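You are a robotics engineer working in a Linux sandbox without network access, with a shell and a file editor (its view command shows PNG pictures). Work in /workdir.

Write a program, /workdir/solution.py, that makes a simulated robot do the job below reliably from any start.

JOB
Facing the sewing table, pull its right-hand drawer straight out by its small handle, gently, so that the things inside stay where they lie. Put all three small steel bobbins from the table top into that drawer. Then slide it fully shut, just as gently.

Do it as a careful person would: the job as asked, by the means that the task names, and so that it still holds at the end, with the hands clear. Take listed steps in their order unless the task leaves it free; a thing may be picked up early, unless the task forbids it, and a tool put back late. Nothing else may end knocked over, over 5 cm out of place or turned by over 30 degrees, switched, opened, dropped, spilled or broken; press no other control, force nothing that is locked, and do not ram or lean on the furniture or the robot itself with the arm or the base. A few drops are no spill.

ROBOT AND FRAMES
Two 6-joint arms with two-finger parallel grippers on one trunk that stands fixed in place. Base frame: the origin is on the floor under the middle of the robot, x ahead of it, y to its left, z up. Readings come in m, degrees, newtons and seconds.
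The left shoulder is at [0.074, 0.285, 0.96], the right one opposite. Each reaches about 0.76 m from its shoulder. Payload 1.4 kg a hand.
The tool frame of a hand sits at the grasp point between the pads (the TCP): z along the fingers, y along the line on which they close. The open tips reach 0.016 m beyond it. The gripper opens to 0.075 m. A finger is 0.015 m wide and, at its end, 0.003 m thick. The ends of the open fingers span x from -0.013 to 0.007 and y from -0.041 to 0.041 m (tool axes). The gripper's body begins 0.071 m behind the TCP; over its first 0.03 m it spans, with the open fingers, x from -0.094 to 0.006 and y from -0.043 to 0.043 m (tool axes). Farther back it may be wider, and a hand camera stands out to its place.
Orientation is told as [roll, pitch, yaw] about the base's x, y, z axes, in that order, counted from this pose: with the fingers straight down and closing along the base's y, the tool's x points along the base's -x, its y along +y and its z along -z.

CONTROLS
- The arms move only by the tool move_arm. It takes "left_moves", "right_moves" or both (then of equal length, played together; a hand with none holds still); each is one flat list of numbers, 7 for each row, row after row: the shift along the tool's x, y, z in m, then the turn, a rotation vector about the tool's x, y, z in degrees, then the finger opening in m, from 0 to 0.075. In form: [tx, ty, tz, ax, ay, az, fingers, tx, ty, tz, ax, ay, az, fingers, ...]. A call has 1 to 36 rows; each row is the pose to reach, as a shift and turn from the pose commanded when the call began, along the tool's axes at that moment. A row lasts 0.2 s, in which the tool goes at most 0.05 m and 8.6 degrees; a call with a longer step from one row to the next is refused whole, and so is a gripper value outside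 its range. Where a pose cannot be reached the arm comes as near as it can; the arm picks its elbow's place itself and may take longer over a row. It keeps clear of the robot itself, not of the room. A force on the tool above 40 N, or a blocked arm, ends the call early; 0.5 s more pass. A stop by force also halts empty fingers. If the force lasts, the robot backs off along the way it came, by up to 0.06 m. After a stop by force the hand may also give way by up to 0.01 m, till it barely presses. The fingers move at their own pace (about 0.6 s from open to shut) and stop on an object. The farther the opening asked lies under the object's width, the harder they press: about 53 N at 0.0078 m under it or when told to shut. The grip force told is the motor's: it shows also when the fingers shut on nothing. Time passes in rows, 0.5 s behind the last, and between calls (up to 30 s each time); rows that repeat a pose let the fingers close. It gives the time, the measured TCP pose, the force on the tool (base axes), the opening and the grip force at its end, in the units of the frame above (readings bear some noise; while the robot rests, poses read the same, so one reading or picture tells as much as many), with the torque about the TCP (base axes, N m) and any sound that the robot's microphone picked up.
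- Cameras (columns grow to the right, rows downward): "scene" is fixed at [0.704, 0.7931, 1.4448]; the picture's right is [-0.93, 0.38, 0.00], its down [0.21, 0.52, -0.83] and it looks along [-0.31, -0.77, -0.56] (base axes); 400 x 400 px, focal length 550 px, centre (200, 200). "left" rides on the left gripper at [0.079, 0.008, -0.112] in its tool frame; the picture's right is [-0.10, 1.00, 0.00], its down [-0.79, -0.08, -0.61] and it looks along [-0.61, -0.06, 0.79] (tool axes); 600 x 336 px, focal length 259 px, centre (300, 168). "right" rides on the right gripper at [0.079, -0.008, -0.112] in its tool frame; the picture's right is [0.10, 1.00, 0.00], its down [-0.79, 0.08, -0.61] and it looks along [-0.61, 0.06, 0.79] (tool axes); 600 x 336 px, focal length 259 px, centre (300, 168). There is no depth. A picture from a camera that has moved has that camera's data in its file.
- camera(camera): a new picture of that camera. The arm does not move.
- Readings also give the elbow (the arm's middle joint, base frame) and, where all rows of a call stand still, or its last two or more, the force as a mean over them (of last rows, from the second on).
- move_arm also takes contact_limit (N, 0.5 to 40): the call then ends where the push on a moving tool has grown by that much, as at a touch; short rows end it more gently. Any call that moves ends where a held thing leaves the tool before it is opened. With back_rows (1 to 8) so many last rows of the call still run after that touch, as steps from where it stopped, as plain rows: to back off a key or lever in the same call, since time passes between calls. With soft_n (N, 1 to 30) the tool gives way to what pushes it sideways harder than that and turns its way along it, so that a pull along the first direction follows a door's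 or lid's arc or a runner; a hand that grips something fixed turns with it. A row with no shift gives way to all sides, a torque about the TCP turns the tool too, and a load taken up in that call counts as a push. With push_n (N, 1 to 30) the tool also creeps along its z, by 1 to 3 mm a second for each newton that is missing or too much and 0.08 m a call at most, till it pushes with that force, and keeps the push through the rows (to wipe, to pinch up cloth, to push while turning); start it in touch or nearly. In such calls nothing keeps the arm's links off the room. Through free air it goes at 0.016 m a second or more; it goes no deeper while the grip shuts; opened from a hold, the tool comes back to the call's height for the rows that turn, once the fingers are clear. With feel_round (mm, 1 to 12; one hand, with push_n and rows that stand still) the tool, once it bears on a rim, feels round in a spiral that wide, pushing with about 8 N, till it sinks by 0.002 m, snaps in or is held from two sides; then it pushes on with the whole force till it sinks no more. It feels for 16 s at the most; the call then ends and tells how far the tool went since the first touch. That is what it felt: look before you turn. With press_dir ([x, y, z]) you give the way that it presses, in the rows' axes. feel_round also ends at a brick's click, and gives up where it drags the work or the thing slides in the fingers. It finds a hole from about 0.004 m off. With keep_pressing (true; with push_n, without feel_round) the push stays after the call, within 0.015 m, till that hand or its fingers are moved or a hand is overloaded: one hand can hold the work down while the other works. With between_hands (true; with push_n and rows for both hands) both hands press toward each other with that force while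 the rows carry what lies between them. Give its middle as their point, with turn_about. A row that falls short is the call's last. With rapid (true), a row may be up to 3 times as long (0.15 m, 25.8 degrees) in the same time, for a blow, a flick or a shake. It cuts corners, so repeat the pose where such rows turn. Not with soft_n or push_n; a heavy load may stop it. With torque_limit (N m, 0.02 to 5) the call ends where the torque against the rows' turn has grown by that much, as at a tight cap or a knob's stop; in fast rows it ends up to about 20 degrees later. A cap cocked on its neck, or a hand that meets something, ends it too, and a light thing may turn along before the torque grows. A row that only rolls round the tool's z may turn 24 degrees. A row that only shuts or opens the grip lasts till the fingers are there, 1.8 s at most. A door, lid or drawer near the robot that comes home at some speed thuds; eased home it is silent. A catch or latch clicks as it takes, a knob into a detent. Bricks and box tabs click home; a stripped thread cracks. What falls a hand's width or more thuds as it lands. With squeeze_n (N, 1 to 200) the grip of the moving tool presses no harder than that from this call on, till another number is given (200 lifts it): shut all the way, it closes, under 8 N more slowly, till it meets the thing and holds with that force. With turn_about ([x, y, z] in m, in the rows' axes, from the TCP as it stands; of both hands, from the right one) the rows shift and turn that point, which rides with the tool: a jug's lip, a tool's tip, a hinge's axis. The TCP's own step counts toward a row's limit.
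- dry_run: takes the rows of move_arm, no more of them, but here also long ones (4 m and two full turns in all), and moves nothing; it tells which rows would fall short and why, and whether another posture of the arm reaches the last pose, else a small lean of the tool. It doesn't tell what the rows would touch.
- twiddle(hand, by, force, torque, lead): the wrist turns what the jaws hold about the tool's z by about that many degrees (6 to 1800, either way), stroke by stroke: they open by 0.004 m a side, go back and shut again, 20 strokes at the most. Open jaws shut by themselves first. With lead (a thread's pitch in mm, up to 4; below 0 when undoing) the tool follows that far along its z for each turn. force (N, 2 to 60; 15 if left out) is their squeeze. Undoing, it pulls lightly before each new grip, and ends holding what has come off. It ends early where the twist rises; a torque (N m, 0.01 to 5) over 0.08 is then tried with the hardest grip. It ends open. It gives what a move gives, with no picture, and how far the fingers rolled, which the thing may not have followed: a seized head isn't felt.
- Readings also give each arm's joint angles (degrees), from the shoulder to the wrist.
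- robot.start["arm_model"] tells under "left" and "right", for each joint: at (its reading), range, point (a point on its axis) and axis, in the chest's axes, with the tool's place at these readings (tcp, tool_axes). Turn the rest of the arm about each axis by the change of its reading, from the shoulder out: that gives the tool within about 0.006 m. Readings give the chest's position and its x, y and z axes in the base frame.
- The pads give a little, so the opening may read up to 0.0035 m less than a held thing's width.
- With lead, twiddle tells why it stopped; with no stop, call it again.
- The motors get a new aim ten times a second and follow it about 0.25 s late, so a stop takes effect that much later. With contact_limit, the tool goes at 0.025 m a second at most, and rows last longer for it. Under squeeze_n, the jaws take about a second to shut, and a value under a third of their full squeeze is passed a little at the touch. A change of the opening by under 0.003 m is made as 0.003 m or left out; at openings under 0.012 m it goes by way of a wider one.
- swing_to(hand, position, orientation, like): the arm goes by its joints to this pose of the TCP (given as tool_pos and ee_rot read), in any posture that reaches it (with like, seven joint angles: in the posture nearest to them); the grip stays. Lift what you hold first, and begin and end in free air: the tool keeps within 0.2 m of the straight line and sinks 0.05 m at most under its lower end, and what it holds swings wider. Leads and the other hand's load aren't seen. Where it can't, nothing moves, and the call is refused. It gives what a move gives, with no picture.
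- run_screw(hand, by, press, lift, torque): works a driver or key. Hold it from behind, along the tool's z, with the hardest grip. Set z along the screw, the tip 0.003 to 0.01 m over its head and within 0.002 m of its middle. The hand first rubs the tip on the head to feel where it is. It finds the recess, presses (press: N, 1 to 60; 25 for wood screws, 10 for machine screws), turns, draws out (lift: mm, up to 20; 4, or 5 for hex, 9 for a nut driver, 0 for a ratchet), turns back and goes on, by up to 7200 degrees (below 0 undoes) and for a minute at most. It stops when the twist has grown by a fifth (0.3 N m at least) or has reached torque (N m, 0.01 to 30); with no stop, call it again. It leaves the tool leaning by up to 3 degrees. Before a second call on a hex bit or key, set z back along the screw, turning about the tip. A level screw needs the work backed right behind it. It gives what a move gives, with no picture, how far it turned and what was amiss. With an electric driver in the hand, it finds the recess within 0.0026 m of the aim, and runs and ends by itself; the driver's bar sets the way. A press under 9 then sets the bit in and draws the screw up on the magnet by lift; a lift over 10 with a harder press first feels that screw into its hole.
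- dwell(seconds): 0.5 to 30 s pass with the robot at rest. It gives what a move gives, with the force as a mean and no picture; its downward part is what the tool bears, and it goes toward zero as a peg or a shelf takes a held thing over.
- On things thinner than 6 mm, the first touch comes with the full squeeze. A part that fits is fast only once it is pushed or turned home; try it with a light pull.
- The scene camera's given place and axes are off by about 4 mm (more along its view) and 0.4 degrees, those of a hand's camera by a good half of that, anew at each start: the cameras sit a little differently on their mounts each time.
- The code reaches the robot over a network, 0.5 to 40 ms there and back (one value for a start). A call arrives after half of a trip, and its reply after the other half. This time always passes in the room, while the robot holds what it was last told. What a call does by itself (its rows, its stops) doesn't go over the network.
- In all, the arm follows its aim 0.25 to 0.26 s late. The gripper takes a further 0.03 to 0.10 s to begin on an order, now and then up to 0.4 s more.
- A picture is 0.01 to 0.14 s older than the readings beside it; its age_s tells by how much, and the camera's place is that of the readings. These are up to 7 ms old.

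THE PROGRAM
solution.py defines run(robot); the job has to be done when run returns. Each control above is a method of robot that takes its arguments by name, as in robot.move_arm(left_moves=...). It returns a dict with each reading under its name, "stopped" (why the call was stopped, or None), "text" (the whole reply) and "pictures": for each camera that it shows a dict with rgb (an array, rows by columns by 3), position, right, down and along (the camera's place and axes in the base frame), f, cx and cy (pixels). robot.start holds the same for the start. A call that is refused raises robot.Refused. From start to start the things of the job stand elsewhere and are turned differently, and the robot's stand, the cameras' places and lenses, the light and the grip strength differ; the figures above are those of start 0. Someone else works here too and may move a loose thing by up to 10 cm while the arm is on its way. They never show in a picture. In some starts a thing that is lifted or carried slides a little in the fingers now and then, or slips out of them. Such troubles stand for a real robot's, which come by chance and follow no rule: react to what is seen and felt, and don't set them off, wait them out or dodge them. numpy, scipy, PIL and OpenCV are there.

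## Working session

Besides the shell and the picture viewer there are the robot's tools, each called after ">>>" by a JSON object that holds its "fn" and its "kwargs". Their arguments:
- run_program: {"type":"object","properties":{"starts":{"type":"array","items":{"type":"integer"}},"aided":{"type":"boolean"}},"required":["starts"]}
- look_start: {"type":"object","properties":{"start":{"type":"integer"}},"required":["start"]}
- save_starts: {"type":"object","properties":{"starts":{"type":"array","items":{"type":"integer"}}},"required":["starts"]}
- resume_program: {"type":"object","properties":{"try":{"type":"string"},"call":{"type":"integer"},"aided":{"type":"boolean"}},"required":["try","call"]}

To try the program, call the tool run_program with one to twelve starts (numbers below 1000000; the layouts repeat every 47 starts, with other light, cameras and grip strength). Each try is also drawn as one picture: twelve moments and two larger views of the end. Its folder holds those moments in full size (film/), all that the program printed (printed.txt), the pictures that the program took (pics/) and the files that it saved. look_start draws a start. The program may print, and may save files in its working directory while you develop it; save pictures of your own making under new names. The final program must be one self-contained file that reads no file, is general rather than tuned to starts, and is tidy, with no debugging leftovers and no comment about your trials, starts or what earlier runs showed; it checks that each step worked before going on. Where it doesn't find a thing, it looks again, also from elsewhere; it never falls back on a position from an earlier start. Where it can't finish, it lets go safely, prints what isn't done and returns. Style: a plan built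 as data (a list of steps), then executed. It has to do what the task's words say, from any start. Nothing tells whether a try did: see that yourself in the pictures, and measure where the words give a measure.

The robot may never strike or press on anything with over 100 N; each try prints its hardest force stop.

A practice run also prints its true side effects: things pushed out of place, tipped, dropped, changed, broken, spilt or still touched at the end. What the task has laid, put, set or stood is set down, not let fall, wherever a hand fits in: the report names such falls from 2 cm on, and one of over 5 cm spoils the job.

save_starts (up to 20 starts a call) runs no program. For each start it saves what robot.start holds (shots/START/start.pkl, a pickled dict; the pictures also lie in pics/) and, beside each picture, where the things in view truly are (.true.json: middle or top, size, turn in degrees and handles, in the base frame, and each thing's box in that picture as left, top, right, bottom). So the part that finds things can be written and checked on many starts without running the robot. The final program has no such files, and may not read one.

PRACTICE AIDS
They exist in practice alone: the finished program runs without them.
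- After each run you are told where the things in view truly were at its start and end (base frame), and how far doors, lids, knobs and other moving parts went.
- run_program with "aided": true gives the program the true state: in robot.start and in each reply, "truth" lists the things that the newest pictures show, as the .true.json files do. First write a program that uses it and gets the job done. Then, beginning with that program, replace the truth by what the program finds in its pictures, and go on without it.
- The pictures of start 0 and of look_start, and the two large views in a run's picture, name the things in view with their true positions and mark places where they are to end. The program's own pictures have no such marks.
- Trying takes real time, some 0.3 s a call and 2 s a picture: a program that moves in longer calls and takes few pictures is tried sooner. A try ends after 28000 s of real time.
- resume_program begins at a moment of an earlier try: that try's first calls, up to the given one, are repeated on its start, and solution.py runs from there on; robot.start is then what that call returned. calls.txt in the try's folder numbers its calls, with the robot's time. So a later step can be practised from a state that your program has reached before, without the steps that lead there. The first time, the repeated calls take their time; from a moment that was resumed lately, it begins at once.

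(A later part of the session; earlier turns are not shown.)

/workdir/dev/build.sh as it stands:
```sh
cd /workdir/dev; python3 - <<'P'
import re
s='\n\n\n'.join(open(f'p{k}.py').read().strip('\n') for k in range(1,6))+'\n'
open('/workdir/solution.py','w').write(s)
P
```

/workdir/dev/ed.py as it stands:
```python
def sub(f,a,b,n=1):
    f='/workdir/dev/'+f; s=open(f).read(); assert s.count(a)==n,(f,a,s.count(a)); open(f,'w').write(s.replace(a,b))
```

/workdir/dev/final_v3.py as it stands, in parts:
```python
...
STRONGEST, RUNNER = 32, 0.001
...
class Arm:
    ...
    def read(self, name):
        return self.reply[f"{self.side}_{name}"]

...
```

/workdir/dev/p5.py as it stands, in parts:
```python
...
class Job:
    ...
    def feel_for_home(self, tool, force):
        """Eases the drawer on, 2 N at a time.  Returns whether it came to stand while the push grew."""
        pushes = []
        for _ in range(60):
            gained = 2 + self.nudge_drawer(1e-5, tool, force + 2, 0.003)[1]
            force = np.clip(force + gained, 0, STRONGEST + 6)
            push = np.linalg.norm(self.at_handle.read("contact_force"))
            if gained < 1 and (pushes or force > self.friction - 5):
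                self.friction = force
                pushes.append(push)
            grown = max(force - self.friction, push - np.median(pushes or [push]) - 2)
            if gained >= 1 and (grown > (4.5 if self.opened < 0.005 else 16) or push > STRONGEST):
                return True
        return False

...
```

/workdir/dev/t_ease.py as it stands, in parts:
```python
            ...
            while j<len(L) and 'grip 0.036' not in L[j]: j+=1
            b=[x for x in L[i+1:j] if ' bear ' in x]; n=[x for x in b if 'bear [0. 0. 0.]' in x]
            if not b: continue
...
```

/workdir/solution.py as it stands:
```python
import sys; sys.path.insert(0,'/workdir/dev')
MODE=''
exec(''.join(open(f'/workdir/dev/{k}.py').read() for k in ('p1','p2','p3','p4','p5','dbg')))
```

```bash
cd /workdir; grep -n -i "thud" dev/final_v*.py dev/p?.py dev/x_shut.py | head; cat dev/x_shut.py; for f in runs/*/trace.txt; do if grep -q "bear.*thud" $f; then echo "== $f $(grep -c . $f)"; grep -B1 -A4 "bear.*thud" $f | grep -v "^note\|table\|grip\|slide" | cut -c1-125 | sed 's/\[0. 0. 0.\] //; s/rot \[.*\]//' ; fi; done | tail -120
```

```text
dev/x_shut.py:20:            heard=[i-i0 for i in range(i0,len(_R.log)) if 'thud' in _R.log[i][2]['text']]
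dev/x_shut.py:21:            print('cyc',arm.side,step,speed,'f %.1f %.1f'%(f,g),'d %.1f -> %.1f'%(d*1e3,true_open(arm)*1e3),'THUD' if heard else '-',heard,np.array(us)[-9:])
def make_plan(job):
    def true_open(arm):
        H=[np.array(t['handles'][0]) for t in job.robot.start['truth'] if t['name']=='sewing table right drawer'][0]
        c=job.robot.camera(camera=arm.side)
        return -[(np.array(t['handles'][0])-H)@np.array([1,-1,0])/2**.5 for t in c['truth'] if t['name']=='sewing table right drawer'][0]
    def cycles():
        job.take_handle(); arm=job.at_handle; tool=job.hold[1]
        for rep in range(2):
          for step,speed in ((0.04,0.002),(0.04,0.004),(0.04,0.008),(0.04,0.016),(0.04,0.03),(0.002,0.003),(0.005,0.003),(0.001,0.003)):
            job.estimate.reset('drawer',[0],[0.002])
            arm.relax()
            job.slide_drawer(0.06); arm.relax()
            f=job.slide_drawer(0.022)
            d=true_open(arm); u0=arm.pose()[0][0]
            us=[];g=f; i0=len(_R.log)
            left=d+0.003
            while left>1e-4:
                st=min(step,left); left-=st
                s,a=job.nudge_drawer(st,tool,g,speed); g+=a; us.append((arm.pose()[0][0]-u0-d)*1e3)
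            heard=[i-i0 for i in range(i0,len(_R.log)) if 'thud' in _R.log[i][2]['text']]
            print('cyc',arm.side,step,speed,'f %.1f %.1f'%(f,g),'d %.1f -> %.1f'%(d*1e3,true_open(arm)*1e3),'THUD' if heard else '-',heard,np.array(us)[-9:])
        job.leave_handle()
    n=[0]
    def once(): n[0]+=1; return n[0]>1
    return [Step("find the sewing table", job.find_table, lambda: job.table_found, 3, True),Step('x',cycles,once,1,False)]
== runs/025_start276/trace.txt 128
#110 bear f [15.8  0.   0. ] at [ 10.2 -23.2 670. ] F [-15.7 -13.3  11.5]  heard: thud
#111 bear f [17.  0.  0.] at [ 11.1 -23.1 670.2] F [-18.  -14.5  12.8] 
== runs/029_start266/trace.txt 365
#37 bear [27.7  0.   0. ] f [14.8  0.   0. ] at [  4.3  -5.1 668.6] F [-19.5 -14.7  12.9]  heard: thud
cyc right 0.04 0.002 f 14.8 15.9 d 24.7 -> -0.0 THUD [1] [0.2]
#40 bear [-5. -0. -0.] f [-0. -0. -0.] at [ -1.9  -1.7 670.6] F [3.4 6.2 0.4] 
#41 bear [-10.  -0.  -0.] f [-1. -0. -0.] at [ -2.9  -1.2 670.6] F [ 7.7  8.2 -2. ] 
#42 bear [-10.  -0.  -0.] f [-4.5 -0.  -0. ] at [ -4.1  -1.3 670. ] F [10.2  6.1 -1.2] 
--
#76 bear [26.3  0.   0. ] f [15.3  0.   0. ] at [  5.   -6.1 668.1] F [-18.7 -14.6  12.8]  heard: thud
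cyc right 0.04 0.008 f 15.3 16.3 d 23.3 -> -0.0 THUD [0] [0.4]
#79 bear [-5. -0. -0.] f [-0. -0. -0.] at [ -2.1  -2.  670. ] F [ 3.2  7.  -0.8] 
#80 bear [-10.  -0.  -0.] f [-1. -0. -0.] at [ -4.   -1.7 669.5] F [ 7.9  9.7 -2.3] 
#81 bear [-10.  -0.  -0.] f [-4.2 -0.  -0. ] at [ -4.6  -0.4 670.9] F [11.9 11.  -3.9] 
--
#95 bear [27.  0.  0.] f [15.1  0.   0. ] at [  4.8  -6.  668.2] F [-18.9 -16.6  14. ]  heard: thud
cyc right 0.04 0.016 f 15.1 16.3 d 24.0 -> -0.0 THUD [0] [0.]
#98 bear [-5. -0. -0.] f [-0. -0. -0.] at [ -2.6  -1.6 670.4] F [ 4.1  6.5 -0.1] 
#99 bear [-12.5  -0.   -0. ] f [-0.6 -0.  -0. ] at [ -3.7  -1.6 669.8] F [ 8.9 11.  -3.8] 
#100 bear [-10.  -0.  -0.] f [-5. -0. -0.] at [ -4.7  -1.2 669.7] F [12.1  7.3 -1.6] 
--
#114 bear [25.6  0.   0. ] f [14.9  0.   0. ] at [  4.3  -5.5 668.5] F [-19.5 -14.5  12.9]  heard: thud
cyc right 0.04 0.03 f 14.9 16.2 d 22.6 -> -0.0 THUD [0] [-0.2]
#117 bear [-5. -0. -0.] f [-0. -0. -0.] at [ -2.3  -1.8 670.3] F [ 4.1  5.3 -0.5] 
#118 bear [-12.5  -0.   -0. ] f [-0.6 -0.  -0. ] at [ -3.9  -0.8 670.6] F [ 7.8  9.2 -2.2] 
#119 bear [-10.  -0.  -0.] f [-4.8 -0.  -0. ] at [ -5.   -0.9 670. ] F [11.3  9.9 -3.2] 
--
#144 bear [2. 0. 0.] f [15.6  0.   0. ] at [  4.6  -5.8 668.7] F [-16.1 -12.5  11.8]  heard: thud
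#145 bear [1.6 0.  0. ] f [15.5  0.   0. ] at [  4.5  -6.1 667.8] F [-19.3 -16.6  13.4] 
cyc right 0.002 0.003 f 15.2 16.2 d 22.6 -> -0.0 THUD [11] [-11.4 -10.7  -8.8  -7.1  -5.7  -4.   -1.5   0.6   0.5]
#148 bear [-5. -0. -0.] f [-0. -0. -0.] at [ -2.9  -1.6 670. ] F [ 5.   5.6 -1.1] 
#149 bear [-12.5  -0.   -0. ] f [-0.6 -0.  -0. ] at [ -3.9  -1.2 670.4] F [ 8.9  8.5 -2.3] 
--
#168 bear [4.9 0.  0. ] f [15.2  0.   0. ] at [  4.4  -5.9 668.3] F [-17.9 -15.5  12.5]  heard: thud
cyc right 0.005 0.003 f 14.8 16.0 d 21.9 -> -0.0 THUD [4] [-18.1 -12.9  -7.5  -2.8   0.1]
#171 bear [-5. -0. -0.] f [-0. -0. -0.] at [ -2.3  -1.9 670.2] F [ 4.3  6.5 -0.1] 
#172 bear [-12.5  -0.   -0. ] f [-0.6 -0.  -0. ] at [ -4.2  -1.1 670.5] F [ 9.1 10.9 -3.9] 
#173 bear [-10.  -0.  -0.] f [-4.7 -0.  -0. ] at [ -5.   -0.3 670.8] F [11.5  7.2 -3.6] 
--
#250 bear [26.3  0.   0. ] f [14.8  0.   0. ] at [  4.3  -5.7 668.2] F [-17.5 -11.   10. ]  heard: thud
cyc right 0.04 0.004 f 14.8 16.2 d 23.3 -> -0.0 THUD [0] [-0.7]
#253 bear [-5. -0. -0.] f [-0. -0. -0.] at [ -2.3  -1.6 670.4] F [ 3.8  6.2 -0.7] 
#254 bear [-12.5  -0.   -0. ] f [-0.9 -0.  -0. ] at [ -4.2  -1.4 670. ] F [ 8.4  8.9 -2.2] 
#255 bear [-10.  -0.  -0.] f [-5. -0. -0.] at [ -5.1  -0.6 670.2] F [11.3  8.7 -1.6] 
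--
#269 bear [26.3  0.   0. ] f [14.7  0.   0. ] at [  4.   -5.9 667.8] F [-17.8 -12.1  12.5]  heard: thud
cyc right 0.04 0.008 f 14.7 16.1 d 23.3 -> -0.0 THUD [0] [-0.6]
#272 bear [-5. -0. -0.] f [-0. -0. -0.] at [ -2.5  -2.  670.6] F [ 7.2 12.5 -3.4] 
#273 bear [-12.5  -0.   -0. ] f [-0.6 -0.  -0. ] at [ -3.3  -1.3 670.7] F [10.6 10.5 -2.7] 
#274 bear [-10.  -0.  -0.] f [-5.1 -0.  -0. ] at [ -4.3  -0.8 670.7] F [11.8  6.9 -3.7] 
--
#288 bear [26.3  0.   0. ] f [15.2  0.   0. ] at [  4.5  -5.9 668.4] F [-19.4 -13.4  11.5]  heard: thud
cyc right 0.04 0.016 f 15.2 16.3 d 23.3 -> -0.0 THUD [0] [0.]
#291 bear [-5. -0. -0.] f [-0. -0. -0.] at [ -2.8  -1.4 670.7] F [4.1 6.  0.9] 
#292 bear [-12.5  -0.   -0. ] f [-0.6 -0.  -0. ] at [ -4.   -1.7 670.1] F [ 9.8 11.4 -3.8] 
#293 bear [-10.  -0.  -0.] f [-5. -0. -0.] at [ -4.9  -0.9 670.3] F [10.8  6.1 -1.9] 
--
#307 bear [25.6  0.   0. ] f [14.9  0.   0. ] at [  4.4  -5.8 668.4] F [-17.1 -13.7  12.6]  heard: thud
cyc right 0.04 0.03 f 14.9 16.2 d 22.6 -> -0.0 THUD [0] [-0.1]
#310 bear [-5. -0. -0.] f [-0. -0. -0.] at [ -2.2  -2.2 670.1] F [ 4.6  4.5 -1.1] 
#311 bear [-12.5  -0.   -0. ] f [-0.9 -0.  -0. ] at [ -4.   -1.7 669.8] F [ 9.5  9.  -1.1] 
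#312 bear [-10.  -0.  -0.] f [-5. -0. -0.] at [ -4.9  -1.2 670.1] F [11.8  9.1 -3.5] 
--
#361 bear [5. 0. 0.] f [15.1  0.   0. ] at [  5.   -6.2 668.5] F [-19.4 -18.2  14.2]  heard: thud
#362 bear [1.3 0.  0. ] f [15.6  0.   0. ] at [  4.8  -6.  668.4] F [-17.  -11.6  11.5] 
cyc right 0.005 0.003 f 15.2 16.2 d 23.3 -> -0.0 THUD [4] [-17.9 -13.4  -8.9  -3.1   0.7   0.6]
#365 bear [-5. -0. -0.] f [-0. -0. -0.] at [ -2.1  -2.  670.6] F [ 3.6  3.3 -0.3] 
#366 bear [-12.5  -0.   -0. ] f [-0.9 -0.  -0. ] at [ -4.   -1.2 670.3] F [ 8.2  8.2 -1.8] 
--
#405 bear [1. 0. 0.] f [15.7  0.   0. ] at [  3.7  -6.2 668.8] F [-15.8 -11.1  10.3]  heard: thud
#406 bear [1. 0. 0.] f [15.7  0.   0. ] at [  4.5  -6.4 668.3] F [-17.  -11.7  11.1] 
#407 bear [0.3 0.  0. ] f [15.8  0.   0. ] at [  4.5  -6.4 668.3] F [-18.1 -13.6  11.6] 
cyc right 0.001 0.003 f 15.0 15.9 d 23.3 -> -0.0 THUD [24] [-5.2 -5.1 -2.5 -2.6 -2.6 -1.1 -0.1  0.7  0.7]
== runs/029_start279/trace.txt 94
#58 bear [29.9  0.   0. ] f [6.4 0.  0. ] at [  5.5 -19.4 676. ] F [-9.8 -0.3  8.8]  heard: thud
cyc left 0.04 0.008 f 6.4 19.2 d 26.9 -> -0.0 THUD [0] [-6.9]
#61 bear [-5. -0. -0.] f [-0. -0. -0.] at [  1.2 -17.6 673.7] F [ 23.4   8.4 -15. ] 
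#62 bear [-12.5  -0.   -0. ] f [-0.5 -0.  -0. ] at [-11.6 -15.2 669.2] F [ 17.    5.1 -12.1] 
#63 bear [-31.2  -0.   -0. ] f [-0.1 -0.  -0. ] at [-39.4 -13.8 666.6] F [ 18.2   5.3 -13.1] 
--
#70 bear [34.1  0.   0. ] f [7.8 0.  0. ] at [ 10.5 -23.1 677.1] F [-2.   2.1  2.7]  heard: thud
cyc left 0.04 0.016 f 7.8 17.5 d 31.1 -> -0.0 THUD [0] [-3.5]
#73 bear [-5. -0. -0.] f [-0. -0. -0.] at [  5.1 -19.2 674. ] F [ 17.    5.  -12.1] 
#74 bear [-12.5  -0.   -0. ] f [-1.6 -0.  -0. ] at [ -8.2 -15.6 668.8] F [ 18.5   5.8 -12.6] 
#75 bear [-31.2  -0.   -0. ] f [-0.4 -0.  -0. ] at [-37.5 -14.  665.8] F [ 17.5   6.4 -11.9] 
--
#82 bear [29.9  0.   0. ] f [7.6 0.  0. ] at [ 13.2 -17.5 688.8] F [-7.4  1.6  9.8]  heard: thud
cyc left 0.04 0.03 f 7.6 12.9 d 26.9 -> -0.0 THUD [0] [-0.6]
#85 bear [-5. -0. -0.] f [-0. -0. -0.] at [  1.4 -17.  670.8] F [ 17.8   6.1 -10.4] 
#86 bear [-10.  -0.  -0.] f [-5. -0. -0.] at [ -7.2 -15.5 668.7] F [ 16.    4.3 -11.6] 
#87 bear [-25.  -0.  -0.] f [-7.1 -0.  -0. ] at [-31.1 -13.9 665.6] F [ 18.7   4.2 -12.2] 
--
#108 bear [2. 0. 0.] f [7.4 0.  0. ] at [ 11.  -23.  676.1] F [-1.9  1.8  2.6]  heard: thud
#110 bear [2. 0. 0.] f [5.4 0.  0. ] at [  3.9 -20.4 669.5] F [-3.9  0.8  1.7] 
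#111 bear [2. 0. 0.] f [17.1  0.   0. ] at [ 13.2 -22.3 673.7] F [-8.4 -0.9  4.7] 
#112 bear [2. 0. 0.] f [4. 0. 0.] at [  9.8 -22.3 673.2] F [-1.3  0.4  0.5] 
#114 bear [2. 0. 0.] f [11.9  0.   0. ] at [  4.9 -19.9 668.3] F [-6.4  1.2  5.4] 
== runs/030_start340/trace.txt 91
#71 bear f [18.2  0.   0. ] at [  3.4 -20.1 670.1] F [-15.3 -12.2   8. ]  heard: thud
While trying to ease the drawer fully shut: the right arm was stopped (stopped in row 10 (right hand): the force on the tool 
== runs/030_start370/trace.txt 64
#68 bear f [15.6  0.   0. ] at [  0.7  -0.3 670.6] F [-13.1  -8.7   4.6]  heard: thud
#69 bear f [15.6  0.   0. ] at [  0.6   0.3 671. ] F [-17.2 -15.   10.3] 
== runs/033_start434/trace.txt 76
#78 bear f [17.6  0.   0. ] at [  2.9 -19.3 671.8] F [-15.4 -12.3   7.4]  heard: thud
#79 bear f [17.1  0.   0. ] at [  2.8 -18.8 671.5] F [-19.4 -20.2  12.3] 
== runs/037_start441/trace.txt 348
#235 bear f [14.3  0.   0. ] at [  0.   -3.  671.1] F [-14.   -1.7   7.6]  heard: thud
#236 bear f [13.4  0.   0. ] at [  0.2  -2.9 670.5] F [-19.5  -4.2  10.5] 
== runs/041_start50/trace.txt 193
#165 bear f [22.4  0.   0. ] at [  3.5   2.  673.7] F [-16.2  -1.5   7. ]  heard: thud
#166 bear f [20.8  0.   0. ] at [  3.9   2.1 674.4] F [-15.4  -2.3   7. ] 
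#167 bear f [21.8  0.   0. ] at [  3.9   2.1 673. ] F [-20.7  -2.7  10.5] 
== runs/041_start58/trace.txt 206
#173 bear f [18.1  0.   0. ] at [  4.7 -19.8 669.7] F [-16.1 -15.6   9.2]  heard: thud
== runs/041_start72/trace.txt 194
#161 bear f [19.2  0.   0. ] at [  0.9  -3.  670.6] F [-18.5  -3.3   9.1]  heard: thud
#162 bear f [18.5  0.   0. ] at [  1.8  -2.6 670.9] F [-22.2  -4.4  11.5] 
#163 bear f [19.5  0.   0. ] at [  1.4  -2.8 670. ] F [-25.4  -5.4  13.8] 
```

```bash
cd /workdir/dev; python3 - <<'EOF'
from ed import sub
sub('p5.py','''        """Eases the drawer on, 2 N at a time.  Returns whether it came to stand while the push grew."""''',
'''        """Eases the drawer on, 2 N at a time.  Returns whether it was heard to arrive, or stood as the push grew."""''')
sub('p5.py','''            force = np.clip(force + gained, 0, STRONGEST + 6)
''','''            if self.opened < 0.01 and "thud" in self.at_handle.reply["text"]:
                return True
            force = np.clip(force + gained, 0, STRONGEST + 6)
''')
EOF
cd ..; sh dev/build.sh; cp solution.py dev/final_v4.py; mkdir -p dev_backup6; cp dev/p?.py dev_backup6/; python3 -m pyflakes solution.py 2>&1 | head; python3 -c "import ast;ast.parse(open('solution.py').read())"; awk 'length>120' solution.py | wc -l; wc -l solution.py; diff dev/final_v3.py solution.py; grep -A3 -B8 "#61 grip" runs/041_start72/trace.txt | cut -c1-170; grep -A8 "#61 grip" runs/041_start72/trace.txt | grep true
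```

```text
python3.13: No module named pyflakes
0
1424 solution.py
39a40
> ASKEW = 2 * BOBBIN_RADIUS + 0.003
874a876,879
> # A pose scores up to 4: 1 each for the margins of reach, joint range, fingers and the rest of the arm.
> ROOMY = 3
> 
> 
952c957,962
< def plan_pinch(arm, centre, opened, things):
---
> def other_headings(tool):
>     """Headings about an eighth of a turn from that of these tool axes."""
>     return np.degrees(np.arctan2(-tool[0, 1], tool[1, 1])) + np.array([-52, -45, -38, 38, 45, 52])
> 
> 
> def plan_pinch(arm, centre, opened, things, headings=np.arange(-45, 136, 7.5)):
954c964
<     heading, dip = grid(np.arange(-45, 136, 7.5), np.arange(42, 91, 3))
---
>     heading, dip = grid(headings, np.arange(42, 91, 3))
1177c1187
<         """Eases the drawer on, 2 N at a time.  Returns whether it came to stand while the push grew."""
---
>         """Eases the drawer on, 2 N at a time.  Returns whether it was heard to arrive, or stood as the push grew."""
1180a1191,1192
>             if self.opened < 0.01 and "thud" in self.at_handle.reply["text"]:
>                 return True
1262a1275,1291
>     def pinch(self, bobbin, position, tool, once_more=True):
>         """Shuts the fingers on a bobbin.  One that they catch askew is taken again from another side.
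>         Returns its entry in the list, or None if it lies elsewhere."""
>         arm, offset = self.picker, position - bobbin
>         bobbin = self.close_in(bobbin, position, tool, BOBBIN_OPENING)
>         if bobbin is None:
>             return None
>         arm.settle(bobbin + offset, tool, 0.0015)
>         arm.grip(0)
>         if once_more and arm.read("grip_width") > ASKEW:
>             plan = plan_pinch(arm, bobbin, self.opened, self.things(bobbin), other_headings(tool))
>             if plan and plan[0] > ROOMY:
>                 arm.grip(BOBBIN_OPENING)
>                 arm.slide(bobbin + offset + 0.06 * way_out(tool), tool)
>                 return self.pinch(bobbin, *plan[1:], once_more=False)
>         return bobbin
> 
1272,1273c1301,1302
<             pinch = plan_pinch(arm, bobbin, self.opened, self.things(bobbin))
<             if pinch is None:
---
>             plan = plan_pinch(arm, bobbin, self.opened, self.things(bobbin))
>             if plan is None:
1276,1278c1305
<             _, position, tool = pinch
<             offset = position - bobbin
<             bobbin = self.close_in(bobbin, position, tool, BOBBIN_OPENING)
---
>             bobbin = self.pinch(bobbin, *plan[1:])
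1283,1284d1309
<         arm.settle(bobbin + offset, tool, 0.0015)
<         arm.grip(0)
1320,1321c1345,1346
<         for goal in (edge, position + 0.025 * Z):
<             self.go(arm, goal, tool if arm.solve(goal, tool)[1] else self.held.tool, speed=0.12, margin=0.012)
---
>         for goal, margin in ((edge, 0.013), (position + 0.025 * Z, 0.025)):
>             self.go(arm, goal, tool if arm.solve(goal, tool)[1] else self.held.tool, speed=0.12, margin=margin)
#55 slide right [ 61.7 -73.5 789.9] err [0.6 1.  1.3] F [-1.4 -4.5  0.6] w 42.0 
#56  table right (7, 3) dr 294.7 place [631.2   3.4 -45.3]
#56  bobbin 0.53 [ 65.  -65.5] [ 66.  -64.8]
#56   true [ 277.9 -112.4  757. ] [  72.1 -118.8  757. ] [ -75.7 -122.3  645. ]
#57 slide right [ 65.1 -67.  768.8] err [ 2.2 -0.4 -2. ] F [-2.6 -8.   0.8] w 42.0 
#58 slide right [ 65.1 -67.  768.8] err [-2.6 -2.  -2.4] F [ 3.7  5.2 -0.5] w 42.0 
#59 slide right [ 65.1 -67.  768.8] err [1.1 0.7 2.4] F [ 5.1 12.  -1.8] w 42.0 
#60 slide right [ 65.1 -67.  768.8] err [-1.6 -1.8 -3.5] F [ 0.  -3.   1.8] w 42.0 
#61 grip 0 0.0 45.7 [ 62.8 -70.8 762.8] dip 58
While trying to put bobbin 2 of 3 in: the bobbin is not in the fingers.
#63 grip 0.042 0.0426 0.1 [ 63.  -70.2 762.3] dip 58
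#64 slide right [ 54.3 -90.7 839.1] err [ 1.6  0.  -0.6] F [ 1.1  4.5 -1.3] w 42.6 
#65   true [ 277.9 -112.4  757. ] [  72.1 -118.8  757. ] [ -75.7 -122.3  645. ]
```

>>> {"fn": "run_program", "kwargs": {"starts": [453,454,455,456,457,458,459,460]}}

```text
start 453: the simulator could not run this start; take another

start 454: the simulator could not run this start; take another

start 455: the simulator could not run this start; take another

start 456: the simulator could not run this start; take another

start 457: the simulator could not run this start; take another

start 458: the simulator could not run this start; take another

start 459: the simulator could not run this start; take another

start 460: the simulator could not run this start; take another
```

```bash
cd /workdir; free -m; df -h /workdir /tmp | cat; du -sh runs; ls runs | tail -4; ps aux --sort=-rss | head -6 | cut -c1-200; python3 -c "
import importlib.util as u
s=u.spec_from_file_location('s','solution.py'); m=u.module_from_spec(s); s.loader.exec_module(m); print('imports', m.run)"
```

```text
               total        used        free      shared  buff/cache   available
Mem:            3984         298        3758          13         103        3686
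Swap:              0           0           0
Filesystem      Size  Used Avail Use% Mounted on
/dev/vda        252G  5.4G   76G   7% /
/dev/vda        252G  5.4G   76G   7% /
3.6G	runs
041_start50
041_start58
041_start72
041_start73
USER       PID %CPU %MEM    VSZ   RSS TTY      STAT START   TIME COMMAND
root         1  0.2  0.3  67240 14736 ?        S<Ll 01:45   2:45 /process_api --firecracker-init --addr 0.0.0.0:2024 --max-ws-buffer-size 32768 --block-local-connections --log-vsock-port 5002 --contro
agent    12891  0.0  0.1   7112  4240 ?        R    19:41   0:00 ps aux --sort=-rss
agent      451  0.0  0.0   5964  3452 ?        Ss   01:45   0:00 bash /dev/fd/3
agent    12893  0.0  0.0   7696  3424 ?        S    19:41   0:00 cut -c1-200
imports <function run at 0x7f8911304ae0>
```

>>> {"fn": "run_program", "kwargs": {"starts": [461]}}

```text
start 461: the program ran to its end; ended at 357 s after 187 calls; force stops 0; side effects: none; picture: runs/043_start461/film.png
truly, at the start (base frame, m): sewing table right drawer middle [0.752, -0.246, 0.651], slid to 0.0 (shut 0.0, open 0.34); bobbin middle [0.505, -0.32, 0.757], turned -50.0 degrees; bobbin middle [0.64, -0.265, 0.757], turned 58.0 degrees; bobbin middle [0.443, -0.346, 0.757], turned -115.0 degrees; rough stone middle [0.328, -0.547, 0.865], turned 116.0 degrees; rough stone middle [0.371, -0.592, 0.864], turned -103.0 degrees; rough stone middle [0.275, -0.601, 0.863], turned 160.0 degrees; stone tray middle [0.297, -0.622, 0.862], turned -135.0 degrees; rough stone middle [0.318, -0.644, 0.864], turned 169.0 degrees; rough stone middle [0.222, -0.654, 0.863], turned 64.0 degrees
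truly, at the end (base frame, m): sewing table right drawer middle [0.752, -0.246, 0.651], slid to -0.0 (shut 0.0, open 0.34); rough stone middle [0.328, -0.547, 0.865], turned 116.0 degrees; rough stone middle [0.371, -0.592, 0.864], turned -103.0 degrees; rough stone middle [0.275, -0.601, 0.863], turned 160.0 degrees; stone tray middle [0.297, -0.622, 0.862], turned -135.0 degrees; rough stone middle [0.318, -0.644, 0.864], turned 169.0 degrees; rough stone middle [0.222, -0.654, 0.863], turned 64.0 degrees; pin cushion middle [0.636, -0.467, 0.77]; sewing machine stitch dial middle [0.794, -0.313, 0.96], turned to 0.0 degrees (shut 0.0, open 180.0)
truly, parts that move: sewing table right drawer slides from 0 (shut) to 340 (open) mm: 0 at the start, 0 to 294.1 on the way, -0 at the end; sewing machine stitch dial turns from 0 (shut) to 180 (open) degrees: 0 at the start, 0 to 0 on the way, 0 at the end; sewing machine power switch slides from 0 (shut) to 12 (open) mm: -0 at the start, -0 to -0 on the way, -0 at the end; sewing machine hand wheel turns from 0 (shut) to 360 (open) degrees: -0 at the start, -0 to -0 on the way, -0 at the end; sewing machine run switch slides from 0 (shut) to 12 (open) mm: -0 at the start, -0 to -0 on the way, -0 at the end; sewing machine needle bar slides from 0 (shut) to 12 (open) mm: 0.2 at the start, 0.2 to 0.2 on the way, 0.2 at the end
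While trying to put bobbin 2 of 3 in: the bobbin is not in the fingers.
All steps are done.
```

```bash
cd /workdir; cmp solution.py dev/final_v4.py && echo same; grep -n "def see_bobbin" -A42 dev/p2.py; ls runs/041_start72/pics | grep png | sed -n 20,34p
```

```text
same
201:    def see_bobbin(self, picture, expected):
202-        """Learns from a bobbin on the table near this place.  Returns whether its rims were found."""
203-        def predict(x, points):
204-            return picture.project(self.bobbin(x) + points, *self.camera(picture, x))
205-
206-        if np.linalg.norm(expected - self.bobbin()) > 0.004:
207-            self.reset("bobbin", expected[:2], [0.003, 0.003])
208-        self.shift("bobbin", 0, [0.001, 0.001])
209-        mean, cov, found = self.fit_edges(picture, predict, bobbin_rims(self.camera(picture)[0] - expected), 1.5)
210-        if found.mean() > 0.3:
211-            self.mean, self.cov = mean, cov
212-        return found.mean() > 0.3
213-
088_right.png
090_right.png
107_right.png
111_right.png
113_right.png
125_right.png
128_right.png
130_right.png
144_right.png
148_left.png
150_left.png
167_left.png
170_right.png
174_left.png
176_left.png
```

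>>> {"fn": "run_program", "kwargs": {"starts": [462,463,464,465,466,467,468,469]}}

```text
start 462: the program ran to its end; ended at 312 s after 157 calls; force stops 1, the hardest at 40 N; side effects: none; picture: runs/044_start462/film.png
truly, at the start (base frame, m): sewing table right drawer middle [0.822, -0.175, 0.651], slid to 0.0 (shut 0.0, open 0.34); bobbin middle [0.564, -0.199, 0.757], turned 128.0 degrees; bobbin middle [0.665, -0.308, 0.757], turned -171.0 degrees; bobbin middle [0.655, -0.366, 0.757], turned -172.0 degrees; rough stone middle [0.399, -0.477, 0.865], turned 116.0 degrees; rough stone middle [0.442, -0.521, 0.864], turned -103.0 degrees; stone tray middle [0.368, -0.552, 0.862], turned -135.0 degrees; stone tumbler power switch middle [0.523, -0.643, 0.887], slid to -0.0 (shut 0.0, open 0.012); pin cushion middle [0.707, -0.396, 0.77]
truly, at the end (base frame, m): sewing table right drawer middle [0.822, -0.175, 0.651], slid to 0.0 (shut 0.0, open 0.34); rough stone middle [0.399, -0.477, 0.865], turned 116.0 degrees; rough stone middle [0.345, -0.53, 0.863], turned 160.0 degrees; rough stone middle [0.442, -0.521, 0.864], turned -103.0 degrees; stone tray middle [0.368, -0.552, 0.862], turned -135.0 degrees; rough stone middle [0.388, -0.573, 0.864], turned 169.0 degrees; rough stone middle [0.293, -0.583, 0.863], turned 64.0 degrees; rough stone middle [0.335, -0.626, 0.863], turned -176.0 degrees; stone tumbler power switch middle [0.523, -0.643, 0.887], slid to -0.0 (shut 0.0, open 0.012)
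truly, parts that move: sewing table right drawer slides from 0 (shut) to 340 (open) mm: 0 at the start, 0 to 292.5 on the way, 0 at the end; stone tumbler power switch slides from 0 (shut) to 12 (open) mm: -0 at the start, -0 to -0 on the way, -0 at the end; sewing machine power switch slides from 0 (shut) to 12 (open) mm: -0 at the start, -0 to -0 on the way, -0 at the end; sewing machine stitch dial turns from 0 (shut) to 180 (open) degrees: 0 at the start, 0 to 0 on the way, 0 at the end; sewing machine hand wheel turns from 0 (shut) to 360 (open) degrees: -0 at the start, -0 to -0 on the way, -0 at the end
All steps are done.

start 463: the program ran to its end; ended at 321 s after 153 calls; force stops 0; side effects: none; picture: runs/044_start463/film.png
truly, at the start (base frame, m): sewing table right drawer middle [0.787, -0.211, 0.651], slid to 0.0 (shut 0.0, open 0.34); bobbin middle [0.761, -0.417, 0.757], turned 41.0 degrees; bobbin middle [0.709, -0.23, 0.757], turned 32.0 degrees; bobbin middle [0.532, -0.267, 0.757], turned -152.0 degrees; rough stone middle [0.364, -0.512, 0.865], turned 116.0 degrees; rough stone middle [0.406, -0.557, 0.864], turned -103.0 degrees; stone tray middle [0.332, -0.587, 0.862], turned -135.0 degrees
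truly, at the end (base frame, m): sewing table right drawer middle [0.787, -0.211, 0.651], slid to -0.0 (shut 0.0, open 0.34); rough stone middle [0.364, -0.512, 0.865], turned 116.0 degrees; rough stone middle [0.406, -0.557, 0.864], turned -103.0 degrees; rough stone middle [0.31, -0.566, 0.863], turned 160.0 degrees; stone tray middle [0.332, -0.587, 0.862], turned -135.0 degrees; rough stone middle [0.353, -0.608, 0.864], turned 169.0 degrees; rough stone middle [0.258, -0.619, 0.863], turned 64.0 degrees; rough stone middle [0.3, -0.661, 0.863], turned -176.0 degrees; stone tumbler power switch middle [0.488, -0.679, 0.887], slid to -0.0 (shut 0.0, open 0.012); pin cushion middle [0.672, -0.431, 0.77]
truly, parts that move: sewing table right drawer slides from 0 (shut) to 340 (open) mm: 0 at the start, 0 to 295.4 on the way, -0 at the end; stone tumbler power switch slides from 0 (shut) to 12 (open) mm: -0 at the start, -0 to -0 on the way, -0 at the end; sewing machine power switch slides from 0 (shut) to 12 (open) mm: -0 at the start, -0 to -0 on the way, -0 at the end; sewing machine stitch dial turns from 0 (shut) to 180 (open) degrees: 0 at the start, 0 to 0 on the way, 0 at the end; sewing machine hand wheel turns from 0 (shut) to 360 (open) degrees: -0 at the start, -0 to -0 on the way, -0 at the end; sewing machine winder switch slides from 0 (shut) to 12 (open) mm: 0 at the start, 0 to 0 on the way, 0 at the end; sewing machine run switch slides from 0 (shut) to 12 (open) mm: -0 at the start, -0 to -0 on the way, -0 at the end; sewing machine needle bar slides from 0 (shut) to 12 (open) mm: 0.2 at the start, 0.2 to 0.2 on the way, 0.2 at the end
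All steps are done.

start 464: the program ran to its end; ended at 310 s after 151 calls; force stops 0; side effects: none; picture: runs/044_start464/film.png
truly, at the start (base frame, m): sewing table right drawer middle [0.822, -0.246, 0.651], slid to 0.0 (shut 0.0, open 0.34); bobbin middle [0.725, -0.254, 0.757], turned 147.0 degrees; bobbin middle [0.592, -0.251, 0.757], turned 146.0 degrees; bobbin middle [0.622, -0.31, 0.757], turned 13.0 degrees; rough stone middle [0.345, -0.601, 0.863], turned 160.0 degrees; stone tray middle [0.368, -0.622, 0.862], turned -135.0 degrees; pin cushion middle [0.707, -0.467, 0.77]; rough stone middle [0.293, -0.654, 0.863], turned 64.0 degrees; rough stone middle [0.335, -0.697, 0.863], turned -176.0 degrees
truly, at the end (base frame, m): sewing table right drawer middle [0.822, -0.246, 0.651], slid to -0.0 (shut 0.0, open 0.34); bobbin middle [0.734, -0.343, 0.645], turned 120.0 degrees; bobbin middle [0.783, -0.297, 0.645], turned 29.0 degrees; rough stone middle [0.399, -0.547, 0.865], turned 116.0 degrees; rough stone middle [0.345, -0.601, 0.863], turned 160.0 degrees; rough stone middle [0.442, -0.592, 0.864], turned -103.0 degrees; stone tray middle [0.368, -0.622, 0.862], turned -135.0 degrees; rough stone middle [0.388, -0.644, 0.864], turned 169.0 degrees; rough stone middle [0.335, -0.697, 0.863], turned -176.0 degrees
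truly, parts that move: sewing table right drawer slides from 0 (shut) to 340 (open) mm: 0 at the start, 0 to 289 on the way, -0 at the end; sewing machine power switch slides from 0 (shut) to 12 (open) mm: -0 at the start, -0 to -0 on the way, -0 at the end; sewing machine stitch dial turns from 0 (shut) to 180 (open) degrees: 0 at the start, 0 to 0 on the way, 0 at the end; sewing machine hand wheel turns from 0 (shut) to 360 (open) degrees: -0 at the start, -0 to -0 on the way, -0 at the end; stone tumbler power switch slides from 0 (shut) to 12 (open) mm: -0 at the start, -0 to -0 on the way, -0 at the end; sewing machine run switch slides from 0 (shut) to 12 (open) mm: -0 at the start, -0 to -0 on the way, -0 at the end; sewing machine needle bar slides from 0 (shut) to 12 (open) mm: 0.2 at the start, 0.2 to 0.2 on the way, 0.2 at the end; sewing machine presser foot slides from 0 (shut) to 14 (open) mm: 0.1 at the start, 0.1 to 0.1 on the way, 0.1 at the end
All steps are done.

start 465: the program ran to its end; ended at 304 s after 154 calls; force stops 0; side effects: none; picture: runs/044_start465/film.png
truly, at the start (base frame, m): sewing table right drawer middle [0.787, -0.211, 0.651], slid to 0.0 (shut 0.0, open 0.34); bobbin middle [0.624, -0.139, 0.757], turned -107.0 degrees; bobbin middle [0.541, -0.203, 0.757], turned 9.0 degrees; bobbin middle [0.602, -0.31, 0.757], turned 179.0 degrees; rough stone middle [0.31, -0.566, 0.863], turned 160.0 degrees; stone tray middle [0.332, -0.587, 0.862], turned -135.0 degrees; rough stone middle [0.364, -0.512, 0.865], turned 116.0 degrees; rough stone middle [0.258, -0.619, 0.863], turned 64.0 degrees; rough stone middle [0.353, -0.608, 0.864], turned 169.0 degrees; rough stone middle [0.3, -0.661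, 0.863], turned -176.0 degrees; rough stone middle [0.406, -0.557, 0.864], turned -103.0 degrees; pot saucer middle [0.148, -0.714, 0.862], turned 135.0 degrees; stone tumbler power switch middle [0.488, -0.679, 0.887], slid to -0.0 (shut 0.0, open 0.012); potting bench left drawer middle [0.228, -0.769, 0.751], slid to 0.0 (shut 0.0, open 0.34); clay pot middle [0.233, -0.827, 0.895], turned 135.0 degrees; stone tumbler middle [0.523, -0.792, 0.935], turned -135.0 degrees
truly, at the end (base frame, m): sewing table right drawer middle [0.787, -0.211, 0.651], slid to 0.0 (shut 0.0, open 0.34); rough stone middle [0.364, -0.512, 0.865], turned 116.0 degrees; rough stone middle [0.406, -0.557, 0.864], turned -103.0 degrees; rough stone middle [0.31, -0.566, 0.863], turned 160.0 degrees; stone tray middle [0.332, -0.587, 0.862], turned -135.0 degrees; rough stone middle [0.353, -0.608, 0.864], turned 169.0 degrees; rough stone middle [0.258, -0.619, 0.863], turned 64.0 degrees; rough stone middle [0.3, -0.661, 0.863], turned -176.0 degrees; stone tumbler power switch middle [0.488, -0.679, 0.887], slid to -0.0 (shut 0.0, open 0.012); pin cushion middle [0.672, -0.431, 0.77]
truly, parts that move: sewing table right drawer slides from 0 (shut) to 340 (open) mm: 0 at the start, 0 to 293.5 on the way, 0 at the end; stone tumbler power switch slides from 0 (shut) to 12 (open) mm: -0 at the start, -0 to -0 on the way, -0 at the end; potting bench left drawer slides from 0 (shut) to 340 (open) mm: 0 at the start, 0 to 0 on the way, 0 at the end; sewing machine power switch slides from 0 (shut) to 12 (open) mm: -0 at the start, -0 to -0 on the way, -0 at the end; sewing machine stitch dial turns from 0 (shut) to 180 (open) degrees: 0 at the start, 0 to 0 on the way, 0 at the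 end; sewing machine run switch slides from 0 (shut) to 12 (open) mm: -0 at the start, -0 to -0 on the way, -0 at the end; sewing machine hand wheel turns from 0 (shut) to 360 (open) degrees: -0 at the start, -0 to -0 on the way, -0 at the end
All steps are done.

start 466: the program ran to its end; ended at 293 s after 147 calls; force stops 0; side effects: none; picture: runs/044_start466/film.png
truly, at the start (base frame, m): sewing table right drawer middle [0.787, -0.211, 0.651], slid to 0.0 (shut 0.0, open 0.34); bobbin middle [0.687, -0.168, 0.757], turned 64.0 degrees; bobbin middle [0.642, -0.242, 0.757], turned 5.0 degrees; bobbin middle [0.583, -0.311, 0.757], turned 114.0 degrees; rough stone middle [0.31, -0.566, 0.863], turned 160.0 degrees; stone tray middle [0.332, -0.587, 0.862], turned -135.0 degrees; pin cushion middle [0.672, -0.431, 0.77]; rough stone middle [0.258, -0.619, 0.863], turned 64.0 degrees
truly, at the end (base frame, m): sewing table right drawer middle [0.787, -0.21, 0.651], slid to 0.0005 (shut 0.0, open 0.34); rough stone middle [0.364, -0.512, 0.865], turned 116.0 degrees; rough stone middle [0.406, -0.557, 0.864], turned -103.0 degrees; rough stone middle [0.31, -0.566, 0.863], turned 160.0 degrees; stone tray middle [0.332, -0.587, 0.862], turned -135.0 degrees; rough stone middle [0.353, -0.608, 0.864], turned 169.0 degrees; rough stone middle [0.258, -0.619, 0.863], turned 64.0 degrees; stone tumbler power switch middle [0.488, -0.679, 0.887], slid to -0.0 (shut 0.0, open 0.012); pin cushion middle [0.672, -0.431, 0.77]
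truly, parts that move: sewing table right drawer slides from 0 (shut) to 340 (open) mm: 0 at the start, 0 to 300.2 on the way, 0.5 at the end; stone tumbler power switch slides from 0 (shut) to 12 (open) mm: -0 at the start, -0 to -0 on the way, -0 at the end; sewing machine power switch slides from 0 (shut) to 12 (open) mm: -0 at the start, -0 to -0 on the way, -0 at the end; sewing machine stitch dial turns from 0 (shut) to 180 (open) degrees: 0 at the start, 0 to 0 on the way, 0 at the end; sewing machine hand wheel turns from 0 (shut) to 360 (open) degrees: -0 at the start, -0 to -0 on the way, -0 at the end; sewing machine run switch slides from 0 (shut) to 12 (open) mm: -0 at the start, -0 to -0 on the way, -0 at the end; sewing machine needle bar slides from 0 (shut) to 12 (open) mm: 0.2 at the start, 0.2 to 0.2 on the way, 0.2 at the end; sewing machine presser foot slides from 0 (shut) to 14 (open) mm: 0.1 at the start, 0.1 to 0.1 on the way, 0.1 at the end
All steps are done.

start 467: the program ran to its end; ended at 330 s after 173 calls; force stops 0; side effects: none; picture: runs/044_start467/film.png
truly, at the start (base frame, m): sewing table right drawer middle [0.822, -0.175, 0.651], slid to 0.0 (shut 0.0, open 0.34); bobbin middle [0.698, -0.158, 0.757], turned -112.0 degrees; bobbin middle [0.658, -0.122, 0.757], turned 78.0 degrees; bobbin middle [0.536, -0.314, 0.757], turned -98.0 degrees; rough stone middle [0.399, -0.477, 0.865], turned 116.0 degrees; rough stone middle [0.345, -0.53, 0.863], turned 160.0 degrees; rough stone middle [0.442, -0.521, 0.864], turned -103.0 degrees; stone tray middle [0.368, -0.552, 0.862], turned -135.0 degrees; rough stone middle [0.388, -0.573, 0.864], turned 169.0 degrees; rough stone middle [0.293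, -0.583, 0.863], turned 64.0 degrees
truly, at the end (base frame, m): sewing table right drawer middle [0.822, -0.175, 0.651], slid to -0.0 (shut 0.0, open 0.34); rough stone middle [0.399, -0.477, 0.865], turned 116.0 degrees; rough stone middle [0.345, -0.53, 0.863], turned 160.0 degrees; rough stone middle [0.442, -0.521, 0.864], turned -103.0 degrees; stone tray middle [0.368, -0.552, 0.862], turned -135.0 degrees; rough stone middle [0.388, -0.573, 0.864], turned 169.0 degrees; rough stone middle [0.293, -0.583, 0.863], turned 64.0 degrees; rough stone middle [0.335, -0.626, 0.863], turned -176.0 degrees; stone tumbler power switch middle [0.523, -0.643, 0.887], slid to -0.0 (shut 0.0, open 0.012)
truly, parts that move: sewing table right drawer slides from 0 (shut) to 340 (open) mm: 0 at the start, 0 to 294.8 on the way, -0 at the end; stone tumbler power switch slides from 0 (shut) to 12 (open) mm: -0 at the start, -0 to -0 on the way, -0 at the end; sewing machine power switch slides from 0 (shut) to 12 (open) mm: -0 at the start, -0 to -0 on the way, -0 at the end; sewing machine stitch dial turns from 0 (shut) to 180 (open) degrees: 0 at the start, 0 to 0 on the way, 0 at the end; sewing machine hand wheel turns from 0 (shut) to 360 (open) degrees: -0 at the start, -0 to -0 on the way, -0 at the end; stone tumbler lid turns from 0 (shut) to 95 (open) degrees: -0 at the start, -0 to -0 on the way, -0 at the end; sewing machine run switch slides from 0 (shut) to 12 (open) mm: -0 at the start, -0 to -0 on the way, -0 at the end; sewing machine needle bar slides from 0 (shut) to 12 (open) mm: 0.2 at the start, 0.2 to 0.2 on the way, 0.2 at the end
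While trying to put bobbin 1 of 3 in: the bobbin is not in the fingers.
All steps are done.

start 468: the program ran to its end; ended at 304 s after 157 calls; force stops 1, the hardest at 40 N; side effects: none; picture: runs/044_start468/film.png
truly, at the start (base frame, m): sewing table right drawer middle [0.787, -0.211, 0.651], slid to 0.0 (shut 0.0, open 0.34); bobbin middle [0.595, -0.286, 0.757], turned -9.0 degrees; bobbin middle [0.519, -0.339, 0.757], turned -93.0 degrees; bobbin middle [0.496, -0.245, 0.757], turned 66.0 degrees; rough stone middle [0.364, -0.512, 0.865], turned 116.0 degrees; rough stone middle [0.31, -0.566, 0.863], turned 160.0 degrees; rough stone middle [0.406, -0.557, 0.864], turned -103.0 degrees; stone tray middle [0.332, -0.587, 0.862], turned -135.0 degrees; rough stone middle [0.353, -0.608, 0.864], turned 169.0 degrees; rough stone middle [0.3, -0.661, 0.863], turned -176.0 degrees; pin cushion middle [0.672, -0.431, 0.77]; stone tumbler power switch middle [0.488, -0.679, 0.887], slid to -0.0 (shut 0.0, open 0.012)
truly, at the end (base frame, m): sewing table right drawer middle [0.787, -0.211, 0.651], slid to 0.0 (shut 0.0, open 0.34); rough stone middle [0.364, -0.512, 0.865], turned 116.0 degrees; rough stone middle [0.406, -0.557, 0.864], turned -103.0 degrees; rough stone middle [0.31, -0.566, 0.863], turned 160.0 degrees; stone tray middle [0.332, -0.587, 0.862], turned -135.0 degrees; rough stone middle [0.353, -0.608, 0.864], turned 169.0 degrees; rough stone middle [0.258, -0.619, 0.863], turned 64.0 degrees; rough stone middle [0.3, -0.661, 0.863], turned -176.0 degrees; stone tumbler power switch middle [0.488, -0.679, 0.887], slid to -0.0 (shut 0.0, open 0.012); pin cushion middle [0.672, -0.431, 0.77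]
truly, parts that move: sewing table right drawer slides from 0 (shut) to 340 (open) mm: 0 at the start, 0 to 288.8 on the way, 0 at the end; stone tumbler power switch slides from 0 (shut) to 12 (open) mm: -0 at the start, -0 to -0 on the way, -0 at the end; sewing machine power switch slides from 0 (shut) to 12 (open) mm: -0 at the start, -0 to -0 on the way, -0 at the end; sewing machine stitch dial turns from 0 (shut) to 180 (open) degrees: 0 at the start, 0 to 0 on the way, 0 at the end; sewing machine hand wheel turns from 0 (shut) to 360 (open) degrees: -0 at the start, -0 to -0 on the way, -0 at the end
All steps are done.

start 469: the program ran to its end; ended at 322 s after 165 calls; force stops 0; side effects: none; picture: runs/044_start469/film.png
truly, at the start (base frame, m): sewing table right drawer middle [0.787, -0.14, 0.651], slid to 0.0 (shut 0.0, open 0.34); bobbin middle [0.529, -0.14, 0.757], turned -161.0 degrees; bobbin middle [0.613, -0.269, 0.757], turned -48.0 degrees; bobbin middle [0.516, -0.28, 0.757], turned -140.0 degrees; rough stone middle [0.364, -0.441, 0.865], turned 116.0 degrees; stone tray middle [0.332, -0.516, 0.862], turned -135.0 degrees; rough stone middle [0.258, -0.548, 0.863], turned 64.0 degrees; rough stone middle [0.3, -0.591, 0.863], turned -176.0 degrees; pin cushion middle [0.672, -0.361, 0.77]; stone tumbler power switch middle [0.488, -0.608, 0.887], slid to -0.0 (shut 0.0, open 0.012)
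truly, at the end (base frame, m): sewing table right drawer middle [0.787, -0.14, 0.651], slid to 0.0 (shut 0.0, open 0.34); rough stone middle [0.364, -0.441, 0.865], turned 116.0 degrees; rough stone middle [0.406, -0.486, 0.864], turned -103.0 degrees; rough stone middle [0.31, -0.495, 0.863], turned 160.0 degrees; stone tray middle [0.332, -0.516, 0.862], turned -135.0 degrees; rough stone middle [0.353, -0.538, 0.864], turned 169.0 degrees; rough stone middle [0.258, -0.548, 0.863], turned 64.0 degrees; stone tumbler power switch middle [0.488, -0.608, 0.887], slid to -0.0 (shut 0.0, open 0.012); pin cushion middle [0.672, -0.361, 0.77]
truly, parts that move: sewing table right drawer slides from 0 (shut) to 340 (open) mm: 0 at the start, 0 to 288.4 on the way, 0 at the end; stone tumbler power switch slides from 0 (shut) to 12 (open) mm: -0 at the start, -0 to -0 on the way, -0 at the end; stone tumbler lid turns from 0 (shut) to 95 (open) degrees: -0 at the start, -0 to -0 on the way, -0 at the end; sewing machine power switch slides from 0 (shut) to 12 (open) mm: -0 at the start, -0 to -0 on the way, -0 at the end; sewing machine stitch dial turns from 0 (shut) to 180 (open) degrees: 0 at the start, 0 to 0 on the way, 0 at the end; sewing machine hand wheel turns from 0 (shut) to 360 (open) degrees: -0 at the start, -0 to -0 on the way, -0 at the end; sewing machine run switch slides from 0 (shut) to 12 (open) mm: -0 at the start, -0 to -0 on the way, -0 at the end; sewing machine needle bar slides from 0 (shut) to 12 (open) mm: 0.2 at the start, 0.2 to 0.2 on the way, 0.2 at the end
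All steps are done.
```

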